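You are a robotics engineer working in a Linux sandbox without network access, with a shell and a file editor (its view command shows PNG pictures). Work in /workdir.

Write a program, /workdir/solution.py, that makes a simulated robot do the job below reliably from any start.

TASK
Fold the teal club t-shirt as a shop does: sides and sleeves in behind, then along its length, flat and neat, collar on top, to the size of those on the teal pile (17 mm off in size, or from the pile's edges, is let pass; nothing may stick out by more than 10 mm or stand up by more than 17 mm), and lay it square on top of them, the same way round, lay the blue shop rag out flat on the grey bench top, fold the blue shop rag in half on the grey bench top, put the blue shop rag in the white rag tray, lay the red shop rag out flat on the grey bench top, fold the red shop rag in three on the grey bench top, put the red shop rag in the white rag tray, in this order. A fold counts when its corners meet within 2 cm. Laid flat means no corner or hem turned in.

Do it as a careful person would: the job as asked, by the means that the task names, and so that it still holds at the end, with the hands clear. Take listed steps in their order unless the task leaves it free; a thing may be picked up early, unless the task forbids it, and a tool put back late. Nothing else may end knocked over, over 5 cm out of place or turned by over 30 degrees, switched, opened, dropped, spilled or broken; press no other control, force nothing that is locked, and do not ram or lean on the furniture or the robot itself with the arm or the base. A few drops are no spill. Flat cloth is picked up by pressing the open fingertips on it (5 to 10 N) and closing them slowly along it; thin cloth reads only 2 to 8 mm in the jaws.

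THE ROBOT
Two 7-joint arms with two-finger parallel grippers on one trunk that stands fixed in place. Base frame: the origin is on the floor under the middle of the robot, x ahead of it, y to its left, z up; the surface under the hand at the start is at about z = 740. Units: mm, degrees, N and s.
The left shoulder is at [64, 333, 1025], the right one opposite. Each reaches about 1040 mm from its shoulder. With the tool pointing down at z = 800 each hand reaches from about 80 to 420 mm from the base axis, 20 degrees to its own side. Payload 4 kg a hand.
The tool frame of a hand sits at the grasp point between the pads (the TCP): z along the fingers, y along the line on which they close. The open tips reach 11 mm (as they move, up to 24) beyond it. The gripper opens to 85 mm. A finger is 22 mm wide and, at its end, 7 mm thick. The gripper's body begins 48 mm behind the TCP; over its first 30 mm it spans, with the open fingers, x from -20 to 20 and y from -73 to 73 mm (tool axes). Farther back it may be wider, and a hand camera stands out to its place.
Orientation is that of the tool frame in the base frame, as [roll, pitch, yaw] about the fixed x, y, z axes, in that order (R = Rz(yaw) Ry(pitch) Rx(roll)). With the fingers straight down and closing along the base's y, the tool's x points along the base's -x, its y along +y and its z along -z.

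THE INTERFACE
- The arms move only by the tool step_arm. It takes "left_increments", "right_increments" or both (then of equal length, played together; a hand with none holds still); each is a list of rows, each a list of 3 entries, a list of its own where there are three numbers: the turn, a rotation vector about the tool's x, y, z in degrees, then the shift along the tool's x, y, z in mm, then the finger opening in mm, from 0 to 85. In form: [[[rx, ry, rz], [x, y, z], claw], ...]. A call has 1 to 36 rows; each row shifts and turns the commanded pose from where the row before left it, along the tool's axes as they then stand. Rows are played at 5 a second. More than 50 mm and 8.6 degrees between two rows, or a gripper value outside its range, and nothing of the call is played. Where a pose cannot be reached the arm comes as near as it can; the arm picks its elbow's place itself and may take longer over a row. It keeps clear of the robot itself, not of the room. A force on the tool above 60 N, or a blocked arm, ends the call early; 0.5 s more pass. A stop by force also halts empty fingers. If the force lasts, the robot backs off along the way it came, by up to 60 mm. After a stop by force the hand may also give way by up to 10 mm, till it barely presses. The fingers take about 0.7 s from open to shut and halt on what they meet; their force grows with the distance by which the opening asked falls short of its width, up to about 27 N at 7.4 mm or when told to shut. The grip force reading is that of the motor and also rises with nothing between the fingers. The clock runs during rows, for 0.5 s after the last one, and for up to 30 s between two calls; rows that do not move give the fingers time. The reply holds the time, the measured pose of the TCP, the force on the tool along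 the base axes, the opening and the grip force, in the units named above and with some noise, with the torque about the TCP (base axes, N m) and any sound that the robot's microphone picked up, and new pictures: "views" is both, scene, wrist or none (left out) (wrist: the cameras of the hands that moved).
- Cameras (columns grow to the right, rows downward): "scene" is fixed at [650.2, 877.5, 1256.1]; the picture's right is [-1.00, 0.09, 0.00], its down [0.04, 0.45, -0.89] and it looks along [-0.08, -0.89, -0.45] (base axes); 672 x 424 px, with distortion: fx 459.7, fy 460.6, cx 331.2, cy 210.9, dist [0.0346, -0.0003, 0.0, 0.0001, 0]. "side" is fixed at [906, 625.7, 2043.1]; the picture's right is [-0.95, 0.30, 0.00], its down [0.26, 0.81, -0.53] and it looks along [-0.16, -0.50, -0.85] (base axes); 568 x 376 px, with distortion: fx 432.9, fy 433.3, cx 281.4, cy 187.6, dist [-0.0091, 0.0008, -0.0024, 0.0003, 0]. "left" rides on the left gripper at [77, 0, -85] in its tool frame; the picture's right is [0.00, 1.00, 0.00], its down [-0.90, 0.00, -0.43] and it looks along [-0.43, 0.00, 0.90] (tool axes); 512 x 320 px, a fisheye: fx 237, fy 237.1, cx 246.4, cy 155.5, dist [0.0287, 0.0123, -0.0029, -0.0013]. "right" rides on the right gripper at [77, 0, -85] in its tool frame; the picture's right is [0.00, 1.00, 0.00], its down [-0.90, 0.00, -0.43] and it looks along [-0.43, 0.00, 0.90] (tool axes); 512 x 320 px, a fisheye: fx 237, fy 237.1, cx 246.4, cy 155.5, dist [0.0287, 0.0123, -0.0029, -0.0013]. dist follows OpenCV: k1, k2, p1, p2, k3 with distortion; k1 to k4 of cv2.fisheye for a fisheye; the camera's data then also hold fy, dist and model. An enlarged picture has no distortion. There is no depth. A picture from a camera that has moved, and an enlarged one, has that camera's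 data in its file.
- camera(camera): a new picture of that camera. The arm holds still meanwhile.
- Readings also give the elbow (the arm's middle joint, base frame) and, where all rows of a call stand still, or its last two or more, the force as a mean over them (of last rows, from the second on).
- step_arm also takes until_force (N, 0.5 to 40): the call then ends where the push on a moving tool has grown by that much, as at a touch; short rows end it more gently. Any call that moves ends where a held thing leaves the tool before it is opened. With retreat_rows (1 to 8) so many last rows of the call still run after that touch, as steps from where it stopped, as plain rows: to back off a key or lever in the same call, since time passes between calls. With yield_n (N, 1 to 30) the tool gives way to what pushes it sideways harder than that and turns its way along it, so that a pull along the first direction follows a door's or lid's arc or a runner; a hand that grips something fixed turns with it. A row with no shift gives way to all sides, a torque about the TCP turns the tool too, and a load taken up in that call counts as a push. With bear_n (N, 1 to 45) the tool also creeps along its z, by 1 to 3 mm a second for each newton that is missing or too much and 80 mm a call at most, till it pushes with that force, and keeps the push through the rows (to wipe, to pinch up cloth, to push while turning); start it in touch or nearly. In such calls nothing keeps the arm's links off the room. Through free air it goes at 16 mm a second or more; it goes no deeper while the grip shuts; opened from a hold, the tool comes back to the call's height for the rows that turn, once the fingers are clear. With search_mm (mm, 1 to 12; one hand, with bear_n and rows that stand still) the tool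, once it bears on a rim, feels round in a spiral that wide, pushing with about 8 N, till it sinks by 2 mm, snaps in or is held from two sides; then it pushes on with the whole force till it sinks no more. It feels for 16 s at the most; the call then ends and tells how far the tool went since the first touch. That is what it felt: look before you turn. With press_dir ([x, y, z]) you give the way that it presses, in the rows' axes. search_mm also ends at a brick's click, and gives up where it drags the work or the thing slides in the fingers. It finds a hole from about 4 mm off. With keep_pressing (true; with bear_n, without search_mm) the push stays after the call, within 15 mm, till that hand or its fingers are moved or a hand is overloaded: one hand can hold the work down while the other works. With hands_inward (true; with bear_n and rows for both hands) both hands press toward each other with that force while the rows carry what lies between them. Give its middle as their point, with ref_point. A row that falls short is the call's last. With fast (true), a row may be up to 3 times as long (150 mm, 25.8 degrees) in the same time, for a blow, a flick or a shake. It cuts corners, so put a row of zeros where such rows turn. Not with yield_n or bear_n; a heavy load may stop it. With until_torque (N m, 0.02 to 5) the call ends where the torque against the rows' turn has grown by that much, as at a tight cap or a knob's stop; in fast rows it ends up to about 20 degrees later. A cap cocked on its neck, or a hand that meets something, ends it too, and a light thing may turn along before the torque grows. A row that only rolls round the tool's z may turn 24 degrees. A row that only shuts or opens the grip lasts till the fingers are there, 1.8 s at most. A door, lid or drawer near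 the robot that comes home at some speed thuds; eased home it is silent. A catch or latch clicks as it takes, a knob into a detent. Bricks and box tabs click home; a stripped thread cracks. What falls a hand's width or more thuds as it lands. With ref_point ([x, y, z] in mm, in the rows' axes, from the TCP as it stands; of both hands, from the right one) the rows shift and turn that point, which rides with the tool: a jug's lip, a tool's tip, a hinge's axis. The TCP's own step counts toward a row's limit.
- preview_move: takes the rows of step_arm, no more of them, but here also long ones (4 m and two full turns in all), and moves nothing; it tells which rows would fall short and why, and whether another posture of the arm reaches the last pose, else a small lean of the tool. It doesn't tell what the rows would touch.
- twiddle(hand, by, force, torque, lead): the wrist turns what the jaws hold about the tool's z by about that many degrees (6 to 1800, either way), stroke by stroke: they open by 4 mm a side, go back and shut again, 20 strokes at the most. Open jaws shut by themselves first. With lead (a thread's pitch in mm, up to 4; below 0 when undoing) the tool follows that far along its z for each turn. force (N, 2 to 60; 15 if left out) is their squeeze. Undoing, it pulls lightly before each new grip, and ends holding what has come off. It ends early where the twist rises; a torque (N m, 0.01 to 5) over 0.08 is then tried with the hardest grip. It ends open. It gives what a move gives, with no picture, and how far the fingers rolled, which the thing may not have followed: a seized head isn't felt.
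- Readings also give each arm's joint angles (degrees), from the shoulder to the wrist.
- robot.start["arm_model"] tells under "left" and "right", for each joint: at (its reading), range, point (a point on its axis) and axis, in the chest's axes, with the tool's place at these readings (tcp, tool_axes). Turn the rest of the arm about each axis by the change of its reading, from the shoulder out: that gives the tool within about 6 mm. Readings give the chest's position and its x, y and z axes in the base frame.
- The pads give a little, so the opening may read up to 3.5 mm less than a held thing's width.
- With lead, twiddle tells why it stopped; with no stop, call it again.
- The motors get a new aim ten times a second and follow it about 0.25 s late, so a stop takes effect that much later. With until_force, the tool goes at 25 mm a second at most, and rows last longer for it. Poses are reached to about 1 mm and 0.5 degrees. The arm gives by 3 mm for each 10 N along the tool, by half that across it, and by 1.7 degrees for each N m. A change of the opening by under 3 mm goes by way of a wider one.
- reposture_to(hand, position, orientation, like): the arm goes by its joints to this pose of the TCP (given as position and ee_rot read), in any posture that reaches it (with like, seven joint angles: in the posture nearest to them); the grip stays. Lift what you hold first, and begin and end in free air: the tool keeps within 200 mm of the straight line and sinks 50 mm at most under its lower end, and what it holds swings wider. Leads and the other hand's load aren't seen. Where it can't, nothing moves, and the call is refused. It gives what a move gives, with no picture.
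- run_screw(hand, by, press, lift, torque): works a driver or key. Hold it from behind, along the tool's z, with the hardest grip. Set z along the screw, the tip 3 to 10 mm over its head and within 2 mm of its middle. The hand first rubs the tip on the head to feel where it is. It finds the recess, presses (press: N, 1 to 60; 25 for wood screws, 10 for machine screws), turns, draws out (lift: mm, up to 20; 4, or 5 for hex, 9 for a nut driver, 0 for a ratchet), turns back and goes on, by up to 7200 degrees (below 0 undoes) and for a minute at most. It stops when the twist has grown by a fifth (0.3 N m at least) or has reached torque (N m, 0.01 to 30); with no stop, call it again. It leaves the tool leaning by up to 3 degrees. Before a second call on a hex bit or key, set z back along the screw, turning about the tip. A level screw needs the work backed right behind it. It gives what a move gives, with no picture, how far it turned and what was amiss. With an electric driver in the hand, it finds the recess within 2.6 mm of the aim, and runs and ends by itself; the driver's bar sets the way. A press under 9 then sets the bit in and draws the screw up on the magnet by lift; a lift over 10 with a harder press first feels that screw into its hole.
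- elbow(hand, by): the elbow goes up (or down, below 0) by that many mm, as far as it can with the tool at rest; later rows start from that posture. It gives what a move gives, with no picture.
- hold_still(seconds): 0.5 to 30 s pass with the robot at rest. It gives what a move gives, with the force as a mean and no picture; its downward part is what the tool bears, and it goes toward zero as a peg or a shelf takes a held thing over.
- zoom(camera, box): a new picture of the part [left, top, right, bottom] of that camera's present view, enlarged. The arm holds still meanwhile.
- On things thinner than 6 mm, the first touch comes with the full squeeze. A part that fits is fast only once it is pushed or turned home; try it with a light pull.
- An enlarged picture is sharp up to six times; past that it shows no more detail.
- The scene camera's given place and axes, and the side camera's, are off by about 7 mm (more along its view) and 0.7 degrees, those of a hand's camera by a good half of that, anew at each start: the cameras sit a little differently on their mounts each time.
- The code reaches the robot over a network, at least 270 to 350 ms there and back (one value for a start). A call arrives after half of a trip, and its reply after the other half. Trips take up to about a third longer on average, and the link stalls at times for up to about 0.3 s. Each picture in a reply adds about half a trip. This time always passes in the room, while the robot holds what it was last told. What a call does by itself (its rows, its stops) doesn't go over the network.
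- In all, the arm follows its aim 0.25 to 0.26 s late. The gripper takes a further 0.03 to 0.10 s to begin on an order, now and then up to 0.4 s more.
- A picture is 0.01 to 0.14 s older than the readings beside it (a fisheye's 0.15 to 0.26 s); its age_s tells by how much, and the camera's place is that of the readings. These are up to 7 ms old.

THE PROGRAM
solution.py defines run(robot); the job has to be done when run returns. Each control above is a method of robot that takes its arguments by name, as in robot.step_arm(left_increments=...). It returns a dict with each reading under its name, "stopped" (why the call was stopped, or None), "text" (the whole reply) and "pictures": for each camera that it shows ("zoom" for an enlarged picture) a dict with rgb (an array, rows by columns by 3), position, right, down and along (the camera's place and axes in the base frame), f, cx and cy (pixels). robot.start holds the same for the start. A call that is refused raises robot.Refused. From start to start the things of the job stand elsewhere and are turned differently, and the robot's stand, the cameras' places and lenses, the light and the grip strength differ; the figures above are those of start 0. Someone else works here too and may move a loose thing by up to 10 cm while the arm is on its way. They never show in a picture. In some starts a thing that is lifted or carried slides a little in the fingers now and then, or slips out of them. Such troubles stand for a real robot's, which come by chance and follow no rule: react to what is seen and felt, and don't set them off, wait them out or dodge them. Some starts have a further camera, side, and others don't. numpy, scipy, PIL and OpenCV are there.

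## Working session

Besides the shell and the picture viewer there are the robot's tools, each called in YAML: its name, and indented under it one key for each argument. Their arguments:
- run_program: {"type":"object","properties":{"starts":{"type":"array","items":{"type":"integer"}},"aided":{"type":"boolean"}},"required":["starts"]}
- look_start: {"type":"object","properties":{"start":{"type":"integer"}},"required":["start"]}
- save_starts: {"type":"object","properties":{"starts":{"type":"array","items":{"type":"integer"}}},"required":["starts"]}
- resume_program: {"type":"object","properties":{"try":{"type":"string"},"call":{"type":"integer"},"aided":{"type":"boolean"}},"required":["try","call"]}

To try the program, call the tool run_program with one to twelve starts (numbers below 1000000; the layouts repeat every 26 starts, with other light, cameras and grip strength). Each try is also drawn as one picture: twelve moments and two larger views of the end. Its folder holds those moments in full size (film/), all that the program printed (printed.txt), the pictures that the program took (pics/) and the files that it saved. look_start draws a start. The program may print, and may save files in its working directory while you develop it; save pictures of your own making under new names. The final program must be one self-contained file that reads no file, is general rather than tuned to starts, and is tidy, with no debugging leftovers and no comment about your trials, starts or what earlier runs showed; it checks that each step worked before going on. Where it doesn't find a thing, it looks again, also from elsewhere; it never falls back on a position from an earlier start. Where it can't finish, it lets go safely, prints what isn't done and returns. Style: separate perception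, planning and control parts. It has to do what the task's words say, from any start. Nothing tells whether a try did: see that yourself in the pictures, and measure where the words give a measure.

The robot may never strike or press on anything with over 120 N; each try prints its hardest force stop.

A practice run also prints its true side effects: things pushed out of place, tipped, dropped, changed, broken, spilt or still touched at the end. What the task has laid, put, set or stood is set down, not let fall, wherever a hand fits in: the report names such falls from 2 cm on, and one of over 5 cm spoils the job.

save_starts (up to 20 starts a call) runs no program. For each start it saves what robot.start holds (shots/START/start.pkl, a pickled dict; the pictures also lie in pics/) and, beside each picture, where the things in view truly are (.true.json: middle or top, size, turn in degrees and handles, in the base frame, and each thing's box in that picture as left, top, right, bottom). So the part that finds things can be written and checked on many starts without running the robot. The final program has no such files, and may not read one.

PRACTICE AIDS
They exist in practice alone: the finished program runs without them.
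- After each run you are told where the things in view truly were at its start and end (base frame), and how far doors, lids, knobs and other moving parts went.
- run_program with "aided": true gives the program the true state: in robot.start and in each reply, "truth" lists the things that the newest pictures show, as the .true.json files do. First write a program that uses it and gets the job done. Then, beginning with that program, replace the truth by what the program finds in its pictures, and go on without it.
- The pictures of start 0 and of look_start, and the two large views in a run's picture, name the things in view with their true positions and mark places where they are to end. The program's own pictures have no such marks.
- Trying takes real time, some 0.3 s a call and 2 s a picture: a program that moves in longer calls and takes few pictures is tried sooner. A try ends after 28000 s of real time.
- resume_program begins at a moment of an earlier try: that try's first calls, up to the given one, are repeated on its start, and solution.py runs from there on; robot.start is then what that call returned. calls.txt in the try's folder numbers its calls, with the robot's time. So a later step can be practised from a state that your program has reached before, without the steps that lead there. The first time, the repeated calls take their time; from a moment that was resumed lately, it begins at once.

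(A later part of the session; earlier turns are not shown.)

```bash
cd /workdir; ls; ls src exp tools; wc -l src/*; cat out/mockall.txt | tail -40
```

```text
exp
log.txt
old
out
pics
runs
shots
solution.py
src
start0
tools
exp:
count
e1.py
e10.py
e11.py
e12.py
e13.py
e14.py
e15.py
e16.py
e17.py
e18.py
e19.py
e2.py
e20.py
e21.py
e22.py
e23.py
e24.py
e3.py
e4.py
e5.py
e6.py
e7.py
e8.py
e9.py
rg.py
spec.txt
t1.py
t2.py
t3.py
t4.py
t5.py

src:
a_head.py
b_kin.py
d_cam.py
dev_starts.py
e_see.py
f_fit.py
g_plan.py
h_ctl.py
i_eyes.py
j_moves.py
k_job.py
l_rags.py
z_dev.py

tools:
b.sh
crop.py
dd.py
ex.sh
grid.py
load.py
m.sh
mock.py
mont.py
overview.py
rows.py
seq.py
shape.py
sheet.py
snaps.py
sum.sh
t_cal.py
t_chk.py
t_col.py
t_corn.py
t_cs.py
t_cv.py
t_fit.py
t_fl.py
t_flat.py
t_half.py
t_lay.py
t_lies.py
t_map.py
t_pile.py
t_pink.py
t_rag.py
t_rag2.py
t_rc.py
t_red.py
t_sh.py
t_things.py
t_tray.py
t_w.py
    69 src/a_head.py
   214 src/b_kin.py
   174 src/d_cam.py
     2 src/dev_starts.py
   168 src/e_see.py
   203 src/f_fit.py
   331 src/g_plan.py
   367 src/h_ctl.py
   129 src/i_eyes.py
   217 src/j_moves.py
   268 src/k_job.py
   222 src/l_rags.py
    99 src/z_dev.py
  2463 total
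start 0 sim 528 s, real 78 s plans 18 repo 8
start 1 sim 557 s, real 46 s plans 19 repo 10
start 2 sim 600 s, real 75 s plans 20 repo 10
start 3 sim 555 s, real 80 s plans 19 repo 10
start 4 sim 553 s, real 51 s plans 19 repo 10
start 5 sim 553 s, real 152 s plans 19 repo 8
start 6 sim 604 s, real 127 s plans 20 repo 10
start 7 sim 565 s, real 63 s plans 19 repo 12
start 8 sim 560 s, real 49 s plans 19 repo 8
start 9 sim 583 s, real 120 s plans 19 repo 14
start 10 sim 554 s, real 49 s plans 19 repo 12
plans 16 repo 6
TROUBLE the hands cannot put the t-shirt on the pile
start 12 sim 545 s, real 179 s plans 19 repo 6
start 13 sim 827 s, real 79 s plans 28 repo 18
TROUBLE the hands cannot get there
start 14 sim 590 s, real 94 s plans 20 repo 10
start 15 sim 561 s, real 57 s plans 19 repo 10
start 16 sim 569 s, real 68 s plans 19 repo 10
start 17 sim 798 s, real 87 s plans 28 repo 14
TROUBLE the hands cannot fold the hem up
start 18 sim 599 s, real 234 s plans 20 repo 7
start 19 sim 554 s, real 130 s plans 19 repo 12
start 20 sim 586 s, real 231 s plans 20 repo 10
start 21 sim 563 s, real 63 s plans 19 repo 14
start 22 sim 559 s, real 207 s plans 19 repo 10
start 23 sim 562 s, real 167 s plans 19 repo 12
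start 24 sim 562 s, real 66 s plans 19 repo 14
plans 7 repo 2
```

```bash
cd /workdir; cat tools/sum.sh; cat exp/e23.py; cat src/z_dev.py
```

```text
#!/bin/bash
r=$1;shift;for s in "$@"; do echo -n "$s: "; f=/workdir/runs/${r}_start$s/log.txt; [ $r = m ] && f=/workdir/out/mock_$s/log.txt; grep -v '^  #' $f | awk '/^VAR/{printf "\n   %s\n     ",substr($0,5)} /^LOOK/{printf "%d:%d ",$2,$7/1000;k=""} /^FLAT True/{printf "FLAT "} /^KIND/{k=$2; if($2=="xx")k=k} /^PLAN/{printf "%s ",k?k:$2} /^AGAIN/{printf "+ "} /^TROUBLE/{printf "![%s] ",substr($0,9,46)} /^Traceback/{printf "CRASH "}'; echo; done
TV=[dict(how='ends',cw=44,cd=34,cforth=22,clean=0,crise=1),dict(how='edge',cw=50,cd=40,cforth=28,clean=25,crise=2,cdrag=10),dict(how='ends',cw=56,cd=44,cforth=32,clean=0,crise=1)]
def main(J,start):
    J.eyes.survey();R=D['R']
    k=[0,1,2,3,5,7,8,9,11,14,15,19].index(start) if start is not None else 0
    try:
        ShirtWork(J,0).clear_pile();sh=J.eyes.look('teal')
        J.draw_out('teal',sh,[tip_grip(sh,t) for t in farthest_tips(sh,sh.centre)],400,np.array([900.,30.]),(90,270));J.eyes.look('teal',np.array([[750,-200],[950,200],[750,200.]]))
    except Trouble as e: log('TROUBLE',e);J.fingers.put_down()
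    END=1000;base=dict(V);cnt={2:k,3:k//3}
    class Late(Exception): pass
    class W(RagWork):
        bench=False
        def pick(s):
            cnt[s.layers]+=1;V.update(base);V.update(TV[cnt[s.layers]%3]);return cnt[s.layers]%3
        def open(s,sh):
            if R.t>END-40: raise Late
            return super().open(sh)
        def fold(s,sh):
            if R.t>END: raise Late
            s.v=s.pick();V['zb']=(-12,-17)[k%2];log('VAR F%d.%d'%(s.layers,k%2*(s.layers==3)));return super().fold(sh)
        def put_away(s,shape,box):
            if not s.bench: log('VAR T%d.%d.tray'%(s.layers,s.v));return super().put_away(shape,box)
            for i in range(3):
                if R.t>END+20: raise Late
                log('VAR T%d.%d.%d'%(s.layers,s.v,i));goal=J.move('put the red rag down',(m for p,b,_ in itertools.islice(J.room.placings('red',cover_points(Box((0,0),(1,0),(230,370)).outline()),[heading(box.axis)+15*(-1)**i],lambda P,b:0.3*np.linalg.norm(P-s.HOME,axis=1)),5) for m in itertools.islice(s.ways_to_tray(shape.edge,box,Box(p,direction(b+90),TRAY_SIZE)),1)))
                shape=J.eyes.look(s.cloth,goal.outline(),z=BENCH+5);box=shape.box(goal.axis);hook('box',box,box.overhang(shape.rim),shape.inside(box.outline()))
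                if not s.is_neat(shape,box,4): break
                s.v=s.pick()
            raise Untidy('again',lambda: s.unfold(shape,box))
    try:
        b=W(J,'blue',2,520);log('DONE',b.do(),R.t);r=W(J,'red',3,END,b);log('DONE',r.do(),R.t)
        if R.t<END-200:
            sh=J.eyes.look('red',z=754);r.attempt(r.take_out,sh,sh.box(r.goal.axis));e=r.expected
            r=W(J,'red',2+k%2,END);r.bench=True;r.expected=e;r.do()
    except Late: pass


import pickle,traceback,os
np.set_printoptions(precision=1,suppress=True,linewidth=170)
V=dict(n=6,press=7,flean=30,tlean=25,tlow=4,wipe=20,taut=1.5,slack=14,drag1=140,drag2=70,drag3=8,U=165,snap=False,film=False,
 arc=((0.15, 0.42, 0), (0.5, 0.8, 0), (0.78, 0.66, 0.5), (0.94, 0.33, 1), (1.0, 0.0, 1)),moves=14,hints=((1,0),(-1,0),(0,1),(0,-1)),rin=13,rw=42,rlean=30,rdrag=35,rlow=8,zb=-10,zf=4,zslide=0,cslack=1,cin=0,cdiag=0,stack=0,cdrag=0,coff=0,cw=36,cd=24,cs=85,back=8,cforth=2,cunroll=True,
 farea=71000,blunt=1.5,rfloor=5,uback=10,uforth=12,kpress=5,sc=14,hw=44,hd=34,offd=120,var='',dip=3,cslide=1,how='near',iron=10,easy=8,rwipe=20,rrise=1,clean=0,copen=30,crise=1,ipress=4,idip=0,plow=6,
 cuff=136,hemd=415,bulge=3,taper=3,sfloor=2,sw=36,sd=28,swipe=20,sslide=0,sleast=1.85,sopen=20,srise=1,slean=30,hemw=66,L=230,hbulge=6,hfloor=8,mw=40,md=32,mwipe=20,mslide=0,W=185,W2=185,first=12,pw=44,pd=34,ps=62,pslide=0,pdip=0,pback=8,pfloor=6,pwipe=30,
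 sflat=0.95,lw=37,ld=29,ew=40,dw=38,clear=False,pat1=False)
V.update(sfloor=8,swipe=22,srise=4,W=180,W2=189,taper=6,L=223,pback=-3,pover=(19,18),bearings=((-15,0,15),(-45,-30),(30,45),(-90,-75,-60),(60,75,90),range(135,226,15)),nlies=3,
 rwipe=16,rrise=4,zf=6,zb=-14,how='ends',cin=25,cw=44,cd=34,dip=(2.85,4.0),cdrag=14,cforth=22,copen=20,crise=1,cs=105)
NAMES=dict(teal='teal club t-shirt',blue='blue shop rag',red='red shop rag')
LOG=open('log.txt','w');D=dict(n=0,k=0)
def log(*a): print(*a,file=LOG,flush=True)
class Spy:
    def __init__(s,r): s.r=r;s.start=r.start;s.Refused=r.Refused;s.n=0;s.t=0;s.truth={}
    def __getattr__(s,name):
        def f(**k):
            t=time.time();rep=getattr(s.r,name)(**k);s.n+=1;s.t=rep.get('t') or s.t
            for th in rep.get('truth') or []: s.truth[th['name']+('_top' if 'top' in th else '')]=th
            hs=[h for h in HANDS if h+'_increments' in k or k.get('hand')==h]
            odd=[l[:150] for l in rep['text'].split('\n') if ':' not in l[:24] and 'allow a turn' not in l and name not in('camera','zoom')]
            log('  #%d'%s.n,name,len(k.get(hs[0]+'_increments',[])) if hs else k.get('camera'),{a:b for a,b in k.items() if a in('bear_n','until_force','fast')} or '','t',rep.get('t') or '',*['%s %s F%s w%s q%s'%(h[0],np.round(rep[h+'_position']).astype(int),np.array(rep[h+'_force']),rep[h+'_width'],np.round(rep[h+'_joint angles'][:3]).astype(int)) for h in hs if h+'_position' in rep],*odd)
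            return rep
        return f
def shown(s):
    c=s.colours;g=c[...,0]-(c[...,1]+c[...,2])/3+4.9
    return np.ascontiguousarray((np.clip(np.exp(np.stack([g+c[...,2],g,g+c[...,1]],-1))-3,0,255)*(s.merit>0)[...,None]).astype(np.uint8))
DG=Grid((200,-450),(900,650),1.25)
def poly(P,col=(0,255,255),closed=True): cv2.polylines(D['im'],[(DG.index(np.array(P))[:,::-1]*8).astype(np.int32)],closed,col,1,cv2.LINE_AA,3)
def text(t,row=0): cv2.putText(D['im'],t,(8,60+26*row),0,0.8,(255,255,255),2)
def save(): cv2.imwrite('o%02d.jpg'%D['n'],D['im'],[cv2.IMWRITE_JPEG_QUALITY,92])
def SCENE(J):
    if 'scene' not in D: D['scene']=J.body.robot.camera(camera='scene')['pictures']['scene']
    return D['scene']
def survey(J,key=None):
    f='/workdir/out/survey_%s.pkl'%key
    if key and os.path.exists(f):
        d=pickle.load(open(f,'rb'));E=J.eyes;E.mounts,E.colours=d['m'],d['c'];E.sample=E.view('left',d['p']);R=J.room;R.left,R.right=d['lr'];R.pile,R.tray=Box(*d['pile']),Box(*d['tray']);return
    J.eyes.survey();R=J.room
    if key: pickle.dump(dict(m=J.eyes.mounts,c=J.eyes.colours,p=J.body.picture('left'),lr=(R.left,R.right),pile=(R.pile.centre,R.pile.axis,R.pile.size),tray=(R.tray.centre,R.tray.axis,R.tray.size)),open(f,'wb'))
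def hook(kind,*a):
    J=D['J'];R=D['R']
    if kind=='look':
        cloth,shape,views=a;D['n']+=1;D['im']=shown(Sight(DG,shape.sight.z,views));t=R.truth.get(NAMES[cloth])
        log('LOOK',D['n'],cloth,'t',R.t,'area %.0f'%shape.area,'views',len(views),*([t['own_corners'],t.get('neck'),'open',t['lies_open'],'top',t['top_z']] if t else []))
        if cloth=='teal' and shape.sight.z>780: log('PILE',[v for k,v in R.truth.items() if 'folded' in k])
        if t: text('top %d open %.2f'%(t['top_z']-740,t['lies_open']),1)
        for b in (J.room.pile,J.room.tray): poly(b.outline(),(200,200,200))
        s=shape.sight;pickle.dump(dict(cloth=cloth,corner=s.grid.corner,z=s.z,colours=cv2.imencode('.jpg',shown(s),[cv2.IMWRITE_JPEG_QUALITY,96])[1],mask=np.packbits(shape.mask),shape=s.grid.shape,truth=t),open('s%02d.pkl'%D['n'],'wb'))
        save()
    elif kind=='fit':
        shape,lie,flat,creased=a;log('FIT flat %.3f creased %.3f'%(flat.score,creased.score),shape.printed)
        text('%.2f %.2f'%(flat.score,creased.score))
        if lie.score>0.8:
            P=lie.spread(lie.pattern);poly(P)
            if lie.creased: poly(lie.mirror(P),(255,0,255))
        save()
    elif kind=='corners':
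        for c in a[0].corners():
            poly([c.tip+c.ways[0]*c.runs[0],c.tip,c.tip+c.ways[1]*c.runs[1]],closed=False)
        log('CORNERS',*['%s %.0f %s'%(c.tip.round(),c.flaw,np.round(c.runs)) for c in a[0].corners()]);save()
    elif kind=='box':
        log('BOX',a[0].centre,'%.1f'%heading(a[0].axis),a[0].size,*a[1:]);poly(a[0].outline());text('%d x %d'%tuple(a[0].size));save()
    elif kind=='plan':
        name,grips,holds,stops=a
        log('PLAN',name,'#%d'%R.n,*['%s %s %s -> %s %s'%(h.hand[0],h.grip.edge.round(),h.pinch[3:].round(),stops[-1].places[h.index].round(),h.pose(stops[-1])[3:].round()) for h in holds]);text(name,2)
        P=np.array([(*h.grip.edge,740) for h in holds]+[(*stops[-1].places[h.index],740) for h in holds]);D['focus']=np.vstack([P+(50,0,0),P-(50,0,0),P+(0,0,140)])
        for h in holds:
            t=h.pinch[:3]+tool_axes(h.pinch)@fingertips(h.grip.opening);c=direction(h.pinch[3]+90);col=(0,255,0) if h.hand=='left' else (0,120,255)
            for sg in(1,-1): poly(Box(t[:2]+sg*c*(h.grip.opening/2+3.5),c,(7,22)).outline(),col)
            poly([s.places[h.index] for s in stops[-3:]],col,False)
        save()
    elif callable(V.get(kind)): V[kind](*a)
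    elif kind=='strip': pass
    elif kind in('hover','pinched','laid','released','film'):
        if kind in('pinched','laid'): log(kind.upper(),*[J.body.width(h.hand) for h in a[0]])
        if V['film'] and kind!='hover':
            P=D['focus'];c=SCENE(J);q=(P-c['position'])@np.array([c['right'],c['down'],c['along']]).T;px=q[:,:2]/q[:,2:]*c['f']+(c['cx'],c['cy'])
            lo,hi=np.clip(px.min(0),0,(600,380)),np.clip(px.max(0),30,(671,423));im=J.body.robot.zoom(camera='scene',box=[int(v) for v in(*lo,*hi)])['pictures']['zoom']['rgb'][...,::-1]
            im=cv2.resize(im,(480,int(480*im.shape[0]/im.shape[1])),interpolation=cv2.INTER_AREA);cv2.putText(im,'%d %s'%(D['n'],kind),(2,30),0,0.5,(0,255,255));D['f']=D.get('f',0)+1;cv2.imwrite('f%02d.jpg'%D['f'],im)
        if V['snap'] and kind!='hover':
            for h in [x.hand for x in a[0]][:int(V['snap'])]: p=J.body.picture(h);D['k']+=1;im=p['rgb'][70:290,136:356,::-1].copy();cv2.putText(im,'%d %s %s'%(D['n'],kind,h),(2,12),0,0.4,(0,255,255));cv2.imwrite('w%02d.jpg'%D['k'],im)
    else: log(kind.upper(),*a)
def closeup(place,label,half=45,z=BENCH+3):
    J=D['J'];hand='left' if place[1]>0 else 'right';arm=J.body.arms[hand];yaw=J.body.pose(hand)[3]
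    pose=arm.posed((*place,z+75),yaw);pose[:2]-=(tool_axes(pose)@(45,0,0))[:2]
    if length(J.body.pose(hand)[:3]-pose[:3])<130: J.body.go({hand:[pose]},openings={hand:85})
    else: J.body.travel({hand:pose},{hand:85})
    g=Grid.around([place],half,half/150);v=J.eyes.closer(hand,J.eyes.sample.from_pose(J.body.pose(hand)),Box(place,(1,0),(2*half,2*half)).outline(),z)
    im=np.clip(v.top(g,z)[0][...,::-1]*1.3,0,255).astype(np.uint8).copy();cv2.putText(im,label,(2,30),0,0.5,(0,255,255));D['k']+=1;cv2.imwrite('w%02d.jpg'%D['k'],im)
def run(robot):
    D['start']=STARTS.get(tuple(int(v) for v in robot.start['pictures'].get('scene',{'position':[0,0]})['position'][:2]))
    D['R']=Spy(robot);log('KEYS',list(robot.start),os.getcwd(),time.time())
    if 'arm_model' not in robot.start or 'left_position' not in robot.start:
        r=robot.hold_still(seconds=0.5);D['R'].start={'chest position':[0.1,-0.1,1024.8],**robot.start,**r,'arm_model':MODEL};D['t0']=r['t']
    D['J']=Worker(D['R'])
    try: main(D['J'],D['start'])
    except Exception: log(traceback.format_exc());print(traceback.format_exc()[-200:])
```

```bash
cd /workdir; cat src/a_head.py src/l_rags.py src/j_moves.py
```

```text
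import contextlib
import copy
import functools
import itertools
import math
import time

import cv2
import numpy as np
from scipy import ndimage
from scipy.optimize import least_squares, minimize
from scipy.spatial.transform import Rotation

HANDS = ("left", "right")
OTHER = {"left": "right", "right": "left"}
SIDE = {"left": 1.0, "right": -1.0}
BENCH = 740.0
TRAY_SIZE = (330.0, 200.0)
TRAY_FLOOR = BENCH + 4
TRAY_RIM = BENCH + 28
PILE_SIZE = (217.0, 179.0)
PILE_TOP = BENCH + 40
CLOTHS = {"teal": "teal t-shirt", "blue": "blue rag", "red": "red rag"}


class Trouble(Exception):
    """A step could not be carried out."""


class NoWay(Trouble):
    """The arms cannot make a move; nothing was done."""


class Lost(Trouble):
    """A thing is nowhere to be seen."""


class Untidy(Trouble):
    """A cloth did not come to lie as it should; undo is the move that takes it up again."""

    def __init__(self, flaw, undo):
        super().__init__(flaw)
        self.undo = undo


def unit(v):
    v = np.asarray(v, float)
    return v / max(np.linalg.norm(v), 1e-9)


def length(v):
    return float(np.linalg.norm(v))


def heading(v):
    return math.degrees(math.atan2(v[1], v[0]))


def direction(degrees):
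    return np.array([math.cos(math.radians(degrees)), math.sin(math.radians(degrees))])


def left_of(v):
    return np.array([-v[1], v[0]])


def wrap(degrees, period=360.0):
    return (degrees + period / 2) % period - period / 2



def showing_hems(shape):
    """The pairs of square corners that are the two ends of one hem; the clearest first."""
    found = []
    for a, b in itertools.combinations(shape.corners(), 2):
        line, span = unit(b.tip - a.tip), length(b.tip - a.tip)
        out = left_of(line) * np.sign(left_of(line) @ a.outward)
        askew = max(abs(wrap(heading(a.outward) - heading(out - line))), abs(wrap(heading(b.outward) - heading(out + line))))
        if RAG_SIDE - 40 < span < RAG_SIDE + 16 and askew < 24 and max(a.flaw, b.flaw) < 24:
            found.append((a.flaw + b.flaw + 0.5 * askew + 0.4 * abs(span - RAG_SIDE) + 0.1 * abs(wrap(heading(out), 180)), a, b, out))
    return [entry[1:] for entry in sorted(found, key=lambda entry: entry[0])]


def corner_grip(shape, corner, out):
    """A grip near a square corner, on the side that faces out."""
    toward = min(corner.ways, key=lambda way: abs(way @ out))
    return Grip.across(shape.edge(corner.tip + V['sc'] * toward, out, 15), out, V['hw'], V['hd'], play=20)


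def hem_grip(shape, corner, side, distance):
    """A grip on one of a corner's sides."""
    way = corner.ways[side]
    out = left_of(way) * np.sign(left_of(way) @ corner.outward)
    return Grip.across(shape.edge(corner.tip + distance * way, out, 20), out, V['hw'], V['hd'], play=30)


def spread_corners(shape):
    """The flaw, place and direction of each corner of a rag that shows at about its full size, else nothing."""
    box = shape.box((1, 0))
    if shape.area < 0.92 * RAG_SIDE ** 2 or np.abs(box.size - RAG_SIDE).max() > 20:
        return []
    ways = [unit(place - box.centre) for place in box.outline()]
    tips = [shape.tip(place, way, 40) for place, way in zip(box.outline(), ways)]
    flaws = [25 * max(shape.bluntness(tip) - 1.15, 0) - shape.inside(place) for tip, place in zip(tips, box.outline())]
    hook('flaws', box.size, np.array(flaws))
    return list(zip(flaws, tips, ways))


def lies_flat(shape, corners, leeway):
    """Whether the rag shows at its full size, with four sharp corners."""
    return (shape.area > V['farea'] - 200 * leeway and shape.box((1, 0)).size.min() > RAG_SIDE - 8 - leeway / 2
            and max(flaw for flaw, _, _ in corners) < 13.5 + leeway)


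def box_hems(shape, corners):
    """For each hem of a rag that lies spread out: the worse flaw of its corners, two grips and the way out."""
    box = shape.box((1, 0))
    for out in (box.axis, -box.axis, left_of(box.axis), -left_of(box.axis)):
        places = [box.centre + RAG_SIDE / 2 * out + side * (RAG_SIDE / 2 - V['sc'] - 2) * left_of(out) for side in (1, -1)]
        yield (max(flaw for flaw, _, way in corners if way @ out > 0),
               [Grip.across(shape.edge(place, out, 20), out, V['hw'], V['hd'], play=20) for place in places], out)


class RagWork(Work):
    """Lays a rag flat, folds it and puts it in the tray, where it lies on the rag under, if there is one."""

    HOME = np.array([530.0, 20.0])
    HANG, BEARINGS = 370.0, (90, 270, 75, 105, 255, 285, 60, 120, 240, 300)
    SPREAD = RAG - (RAG_SIDE / 2 - 20, 0)

    def __init__(self, worker, cloth, layers, until, under=None):
        super().__init__(worker, cloth, until)
        self.layers, self.under = layers, under
        self.size = np.array([RAG_SIDE / layers, RAG_SIDE])
        self.floor, self.goal = TRAY_FLOOR + 5 * bool(under), None

    def flatten(self):
        smoothed = tries = 0
        while not self.late(self.GRACE):
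            shape = self.look()
            hook('corners', shape)
            corners = spread_corners(shape)
            curled = [corner for corner in corners if smoothed < 2 and corner[0] > (V['iron'], 13.5)[smoothed]]
            if curled:
                smoothed += 1
                for _, tip, way in curled:
                    self.attempt(self.worker.smooth, tip, way)
            elif corners and lies_flat(shape, corners, 3 * max(tries - 1, 0) + 15 * self.late()):
                hook('flat', True)
                return (shape,)
            else:
                smoothed, tries = 0, tries + bool(corners)
                self.attempt(self.open, shape)
        raise Trouble(f"the {self.name} does not come to lie flat")

    def hem_lays(self, shape):
        """The ways to lay the rag out by a whole hem. If that has not made it flat, it is turned over."""
        kinds, corners = self.kinds, spread_corners(shape)
        over = kinds[-1:] == ["hem"] and bool(corners or kinds[-2:] == ["hem"] * 2 and shape.area > 60000)
        hems = [([corner_grip(shape, corner, out) for corner in (a, b)], out) for a, b, out in showing_hems(shape)[:2]]
        if corners:
            sign = -1 if kinds[-1:] == ["over"] else 1
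            hems = [hem[1:] for hem in sorted(box_hems(shape, corners), key=lambda hem: sign * hem[0] - 4 * abs(hem[2][0]))]
        for grips, out in hems:
            yield "over" if over else "hem", dict(grips=grips, footprint=self.SPREAD, lead=-out if over else out, unroll=not over)

    def lays(self, shape):
        """The ways to lay the rag out with two hands, as kinds and arguments of lay_out; the best first."""
        kinds = self.kinds
        if not (kinds[-1:] == ["hem"] and shape.area < 45000 or kinds[-3:] == ["hem"] * 3 and shape.area < 60000):
            yield from self.hem_lays(shape)
        sides = [(corner, side) for corner in shape.corners() if corner.flaw < 14 for side in (0, 1)]
        sides.sort(key=lambda entry: 3 * entry[0].flaw - entry[0].runs[entry[1]])
        for corner, side in sides[:3]:
            run = corner.runs[side]
            if (run > 160 and shape.area > (66000 if kinds[-2:] == ["part"] * 2 else 45000)
                    or run > 215 and shape.area > 33000 and "part" not in kinds[-2:]):
                far = hem_grip(shape, corner, side, min(run - 16, 250))
                yield "part", dict(grips=[corner_grip(shape, corner, far.outward), far], footprint=self.SPREAD, lead=far.outward, unroll=True)
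        for corner, side in sides[:4] if "slant" not in kinds[-3:] else []:
            tip = farthest_tips(shape, corner.tip, 1)[0]
            if corner.runs[side] > 80 and length(tip - corner.tip) > 300:
                yield "slant", dict(grips=[hem_grip(shape, corner, side, min(corner.runs[side] - 20, V['offd'])), tip_grip(shape, tip)],
                                    footprint=np.array([(15.0, 170), (15, -170), (-90, -200), (-230, 0), (-90, 200)]))
        ends = two_ends(shape)
        if kinds[-1:] == ["draw"] and len(kinds) > 1 and "ends" not in kinds[-4:] and length(ends[0] - ends[1]) > 300:
            yield "ends", dict(grips=[tip_grip(shape, tip) for tip in ends], most=400,
                               footprint=np.array([(15.0, 190), (15, -190), (-200, 0)]))

    def draw_grips(self, shape):
        """Grips for drawing the rag out: its corners and tips, and now and then a side, so as not to go round in circles."""
        kinds = self.kinds
        if kinds[-1:] == ["draw"]:
            tips = farthest_tips(shape, self.held)
        else:
            tips = [corner.tip for corner in shape.corners() if corner.flaw < 10 and min(corner.runs) < 180] + farthest_tips(shape, shape.centre)
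        if kinds[-1:] in (["ends"], ["slant"]) or kinds[-1:] == ["draw"] and kinds.count("draw") % 3 == 0:
            tips.insert(0, third_tip(shape, *two_ends(shape)))
        return [tip_grip(shape, tip) for tip in tips]

    def unfold(self, shape, box):
        """Lays the folded rag out again by its top layer, whose free edge the box's axis points to."""
        spots = [box.at(box.size[0] / 2 - 32, across) for across in (105, -105)]
        if shape.inside(np.array(spots)).min() > 15:
            grips = [Grip(spot, box.axis, 40, 30, play=25, floor=self.room.floor_at(spot)) for spot in spots]
            with contextlib.suppress(NoWay):
                hook('kind', 'unfold')
                self.expected = self.worker.lay_out(self.cloth, shape, grips, self.SPREAD, self.HOME, unroll=True)
                return
        self.taking_up(shape, shape.middle)()

    def ways_to_fold(self, shape):
        """Moves that pinch up a ridge across the flat rag and lay it over; only those after which it can go in the tray."""
        space = self.room.space(self.cloth)
        for hint in V['hints']:
            box = shape.box(hint)
            along = box.size[0] * (0.5 - 1 / self.layers)
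            spots = [shape.edge(box.at(along, 0) + side * box.size[1] / 2, side, 25) - V['rin'] * side
                     for side in (left_of(box.axis), -left_of(box.axis))]
            grips = [Grip(spot, box.axis, V['rw'], V['rw'] / 2, play=10) for spot in spots]
            if self.layers == 2:
                stops = halving_stops(grips, -box.axis, RAG_SIDE / 2 - grips[0].spare)
            else:
                run = box.size[0] * 2 / 3 - V['zb'] - grips[0].spare
                stops = fold_stops(grips, [spot - run * box.axis for spot in spots], BENCH + V['zf'], V['flean'])
            folded = Box(stops[-1].places.mean(0) + (self.size[0] / 2 + 10) * box.axis, box.axis, self.size)
            if space(folded.outline(30)).min() > 0 and self.worker.cost(self.ways_to_tray(as_planned, folded, self.room.tray)) < math.inf:
                yield Move(grips, stops, -box.axis, V['rwipe'], result=folded, rise=V['rrise'])

    def is_neat(self, shape, box, leeway):
        """Whether the outline is that of the folded rag, with its layers square on each other."""
        wider, longer = box.size - self.size
        return (-6 - leeway < wider < 4 * self.layers + leeway and -5 - 2 * leeway < longer < 9 + leeway / 2
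                and box.overhang(shape.rim).max() < 8 + leeway and shape.inside(box.outline()).min() > -11 - leeway)

    def fold(self, shape):
        """Folds the flat rag; gives its shape and its box, whose axis points to the free edge of the top layer."""
        folded = self.worker.move(f"fold the {self.name}", self.ways_to_fold(shape))
        shape = self.eyes.look(self.cloth, folded.outline(20), z=BENCH + 5)
        box = shape.box(folded.axis)
        hook('box', box, box.overhang(shape.rim), shape.inside(box.outline()))
        self.require(self.is_neat(shape, box, 0), f"the {self.name} is not folded neatly", lambda: self.unfold(shape, box))
        return shape, box

    def ways_to_tray(self, edge, box, tray):
        """Moves that take all the layers beside the free edge of the top one, and lay the rag in the tray."""
        floor = self.floor if tray is self.room.tray else BENCH
        dip = math.degrees(math.atan(V['dip'][self.layers - 2] / (V['cw'] + 7)))
        if V['how'] == 'ends':
            outs = left_of(box.axis), -left_of(box.axis)
            along = np.mean([(edge(box.at(box.size[0] / 2, across), box.axis, 25) - box.centre) @ box.axis for across in (-100, 100)]) - V['cin']
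            places = [box.at(along, side * box.size[1] / 2) for side in (1, -1)]
        else:
            outs, places = (box.axis, box.axis), [box.at(box.size[0] / 2, side * V['cs']) for side in (1, -1)]
        grips = [Grip.across(edge(place, out, 25), out, V['cw'], V['cd'], play=10, dip=dip, slide=1) for place, out in zip(places, outs)]
        for grip in grips:
            grip.spare = V['cd'] + 1
        for back in (-4, 8):
            for way in sorted((left_of(tray.axis), -left_of(tray.axis)), key=lambda way: -way @ box.axis):
                goal = Box(tray.centre - back * way, way, box.size)
                yield Move(grips, transfer_stops(grips, box, goal, floor, V['cdrag'], lean=V['clean']),
                           [rotated(out, heading(way) - heading(box.axis)) for out in outs], V['cforth'], result=goal, opening=V['copen'], rise=V['crise'])

    def put_away(self, shape, box):
        self.check_in_tray(self.worker.move(f"put the {self.name} in the tray", self.ways_to_tray(shape.edge, box, self.eyes.tray())))

    def check_in_tray(self, goal):
        self.goal, tray = goal, self.eyes.tray()
        shape = self.eyes.look(self.cloth, goal.outline(), z=self.floor + 5)
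        box = shape.box(goal.axis)
        hook('box', box, box.overhang(shape.rim), shape.inside(box.outline()), tray.overhang(shape.rim))
        self.require(self.is_neat(shape, box, 4) and tray.overhang(shape.rim).max() < 0,
                     f"the {self.name} does not lie neatly in the tray", lambda: self.take_out(shape, box))

    def take_out(self, shape, box):
        """Takes the rag out of the tray again, and sees to the one under it."""
        if not self.under:
            return self.unfold(shape, box)
        self.taking_up(shape, shape.middle)()
        self.look()
        if self.under.goal:
            self.under.until = self.until - self.GRACE
            self.under.see_to()

    def see_to(self):
        """Folds the rag anew if it no longer lies neatly in the tray."""
        try:
            self.check_in_tray(self.goal)
        except Trouble as trouble:
            self.recover(trouble)
            self.flaws = self.do()


# ======================================================================================
# The job
# ======================================================================================

def outline_points(polygon, step=40.0):
    """Points along a polygon's sides."""
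    return np.concatenate([np.linspace(a, b, 1 + int(length(b - a) / step), endpoint=False)
                           for a, b in zip(polygon, np.roll(polygon, -1, 0))])


def cover_points(polygon):
    """Points along a polygon's sides, and a few within."""
    rim = outline_points(polygon)
    return np.concatenate([rim, (rim[::3] + rim.mean(0)) / 2])


def within_reach(place):
    return np.clip(place, (270, -420), (790, 560))


class Worker:
    """The moves that the job is made of. Each returns where the cloth should then lie."""

    def __init__(self, robot):
        self.room = Room()
        self.body = Body(robot, self.room)
        self.eyes = Eyes(self.body)
        self.fingers = Fingers(self.body)

    def holds(self, move):
        if move.finger_gap(self.room) < 4:
            return None
        return plan_holds(self.body.arms, self.body.resting(), self.room, move.grips, move.stops)

    def cost(self, moves):
        """What the first of these moves that the arms allow would cost them; infinite if there is none."""
        return next((holds[0].cost + 60 * rank for rank, holds in enumerate(map(self.holds, moves)) if holds), math.inf)

    def take(self, name, moves):
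        """Pinches the cloth for the first of these moves that the arms allow."""
        for move in moves:
            holds = self.holds(move)
            if holds:
                hook('plan', name, move.grips, holds, move.stops)
                with contextlib.suppress(NoWay):
                    self.fingers.pinch(holds)
                    return holds, move
        raise NoWay(f"the hands cannot {name}")

    def move(self, name, moves):
        holds, move = self.take(name, moves)
        self.fingers.carry(holds, move.stops, first=True)
        self.fingers.let_go(holds, move)
        return move.result

    def smooth(self, tip, outward):
        """Strokes a corner of a cloth outward."""
        grip = Grip(tip - 9 * outward, outward, 62, 0, play=20)
        holds = self.holds(Move([grip], [Stop(grip.spot, BENCH + 50)], outward, 0))
        if holds:
            hook('plan', 'iron', [grip], holds, holds[0].stops)
            self.fingers.smooth(holds[0], [(-31, opening) for opening in range(8, 63, 6)])

    def pat(self, spots, floor):
        """Pats a cloth flat at these spots."""
        stops = [Stop(spot, floor + height) for spot in spots for height in (47, V['plow'], V['plow'], 47)]
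        holds = self.holds(Move([Grip(spots[0], (0, 1), 2, 0, play=60, floor=floor + 45)], stops, (0, 1), 0))
        if holds:
            hook('plan', 'pat', [holds[0].grip], holds, stops)
            self.fingers.pat(holds[0], stops)

    def draw_out(self, cloth, shape, grips, hang, home, bearings):
        """Lifts a cloth by the first of these grips that a hand can take, and lays it down drawn out long."""
        footprint = cover_points(np.array([(0, 30), (0, -30), (-hang / 2, -110), (-hang, -80), (-hang, 80), (-hang / 2, 110)]))

        def bother(places, bearing):
            return 0.3 * np.linalg.norm(places - direction(bearing) * hang / 2 - home, axis=1)

        def moves():
            placings = list(itertools.islice(self.room.placings(cloth, footprint, bearings, bother), 8))
            for some in (placings[:4], placings[4:]):
                for grip, (end, bearing, _) in itertools.product(grips, some):
                    above = within_reach(end - direction(bearing) * (hang + V['drag1']))
                    stops = hang_stops([grip], shape.centre, hang + grip.floor - BENCH, above[None], 0)
                    stops += lay_stops(end[None], bearing, length(end - above), 0)
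                    yield Move([grip], stops, direction(bearing), 20, result=(end + rotated(footprint, bearing), end))

        return self.move(f"draw the {CLOTHS[cloth]} out", moves())

    def lay_out(self, cloth, shape, grips, footprint, home, lead=None, wanted=None, targets=None, span=None, unroll=False, most=None):
        """Lifts a cloth by two grips, draws it taut and lays it down with the grips ahead.

        The footprint is the cloth as it should lie behind the grips. lead is the way that the cloth
        must go, as it lies now, for the right face to come up, and wanted is the best bearing.
        targets, if given, are the only places and bearings to choose from.
        """
        hang, middle = -footprint[:, 0].min(), (footprint.min(0) + footprint.max(0)) / 2
        gap = grips[0].held - grips[1].held
        line, span, footprint = unit(gap), span or length(gap), cover_points(footprint)

        def turn_for(bearing):
            if lead is None:
                return wrap(bearing - heading(left_of(line)), 180)
            return wrap(bearing - heading(left_of(line) * np.sign(left_of(line) @ lead)))

        def crosses(bearing):
            apart = [rotated(gap, turn)[1] for turn in np.linspace(0, turn_for(bearing), 9)]
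            return min(apart) < -115 and max(apart) > 115

        def bother(places, bearing):
            behind = places - direction(bearing) * (hang + 20)
            askew = abs(wrap(bearing, 180)) * 0.8 if wanted is None else abs(wrap(bearing - wanted)) * 1.5
            return (0.3 * np.linalg.norm(places + rotated(middle, bearing) - home, axis=1) + askew
                    + 0.6 * np.linalg.norm(behind - within_reach(behind), axis=1)
                    + 0.6 * np.linalg.norm(places - np.clip(places, (300, -300), (680, 330)), axis=1)
                    + 4 * max(abs(turn_for(bearing)) - 100, 0) + 1000 * crosses(bearing))

        def planned(end, bearing, width):
            turn, way = turn_for(bearing), direction(bearing)
            above = within_reach(end - way * (hang + V['drag2']))
            apart = np.outer((0.5, -0.5), rotated(line, turn))
            stops = hang_stops(grips, shape.centre, hang + grips[0].floor - BENCH, above + apart * min(span - 8, length(gap) + 30), turn)
            stops += [Stop(above + apart * width, stops[-1].heights, turn)]
            stops += lay_stops(end + apart * width, bearing, length(end - above), turn)
            return Move(grips, stops, [unit(way + side) for side in apart], V['uforth'] if unroll else V['wipe'], unroll, (end, bearing))

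        if not self.holds(Move(grips, [Stop([grip.held for grip in grips], PILE_TOP + 60)], line, 0)):
            targets = []
        elif targets is None:
            targets = itertools.islice(self.room.placings(cloth, footprint, range(0, 360, 15), bother), 10)
        holds, move = self.take(f"lay the {CLOTHS[cloth]} out", (
            planned(end, bearing, span) for end, bearing, *_ in targets if abs(turn_for(bearing)) < 135 and not crosses(bearing)))
        end, bearing = move.result
        self.fingers.carry(holds, move.stops[:-3], first=True)
        width = self.fingers.stretch(holds, most or span + 70) - V['slack']
        hook('span', span, width)
        move = planned(end, bearing, width)
        self.fingers.carry(holds, move.stops[-3:])
        self.fingers.let_go(holds, move)
        return end + rotated(footprint, bearing)


class Work:
    """Takes a cloth through its steps: flat, folded, put away. Where one goes wrong, it starts over.

    Once the robot's clock has passed until, a flawed step is let stand and reported instead.
    """

    GRACE = 200.0

    def __init__(self, worker, cloth, until):
        self.worker, self.eyes, self.room = worker, worker.eyes, worker.room
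        self.cloth, self.name, self.until = cloth, CLOTHS[cloth], until
        self.expected, self.held, self.kinds, self.flaws = None, None, [], []

    def late(self, grace=0.0):
        return self.worker.body.clock() > self.until + grace

    def do(self):
        """Tells what is not done."""
        while not self.late(self.GRACE):
            self.flaws = []
            try:
                self.put_away(*self.fold(*self.flatten()))
                return self.flaws
            except Trouble as trouble:
                self.kinds = []
                self.recover(trouble)
        return [f"the {self.name} is not folded and put away"]

    def recover(self, trouble):
        hook('trouble', trouble)
        self.worker.fingers.put_down()
        self.expected = None
        if isinstance(trouble, Untidy):
            self.attempt(trouble.undo)
        elif isinstance(trouble, NoWay):
            self.attempt(lambda: self.open(self.look()))

    def attempt(self, move, *arguments):
        """Makes a move that may fail without harm."""
        try:
            move(*arguments)
        except Trouble as trouble:
            hook('trouble', trouble)
            self.worker.fingers.put_down()
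            self.expected = None
            self.kinds.append("slip")

    def require(self, good, flaw, undo):
        if not good and not self.late():
            raise Untidy(flaw, undo)
        self.flaws += [flaw] * (not good)

    def look(self):
        return self.eyes.look(self.cloth, self.expected)

    def open(self, shape):
        """One move toward having the cloth flat: the first lay with two hands that can be made, else a draw with one."""
        for kind, lay in self.lays(shape):
            with contextlib.suppress(NoWay):
                hook('kind', kind)
                self.expected = self.worker.lay_out(self.cloth, shape, home=self.HOME, **lay)
                self.kinds.append(kind)
                return
        hook('kind', 'draw')
        self.draw(shape, self.draw_grips(shape) + top_grips(self.room, shape.middle))

    def draw(self, shape, grips):
        self.expected, self.held = self.worker.draw_out(self.cloth, shape, grips, self.HANG, self.HOME + (30, 0), self.BEARINGS)
        self.kinds.append("draw")

    def taking_up(self, shape, spot):
        """The move that undoes a fold by lifting the cloth at a spot."""
        return lambda: (hook('kind', 'undo'), self.draw(shape, top_grips(self.room, spot) + top_grips(self.room, shape.middle)))
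```

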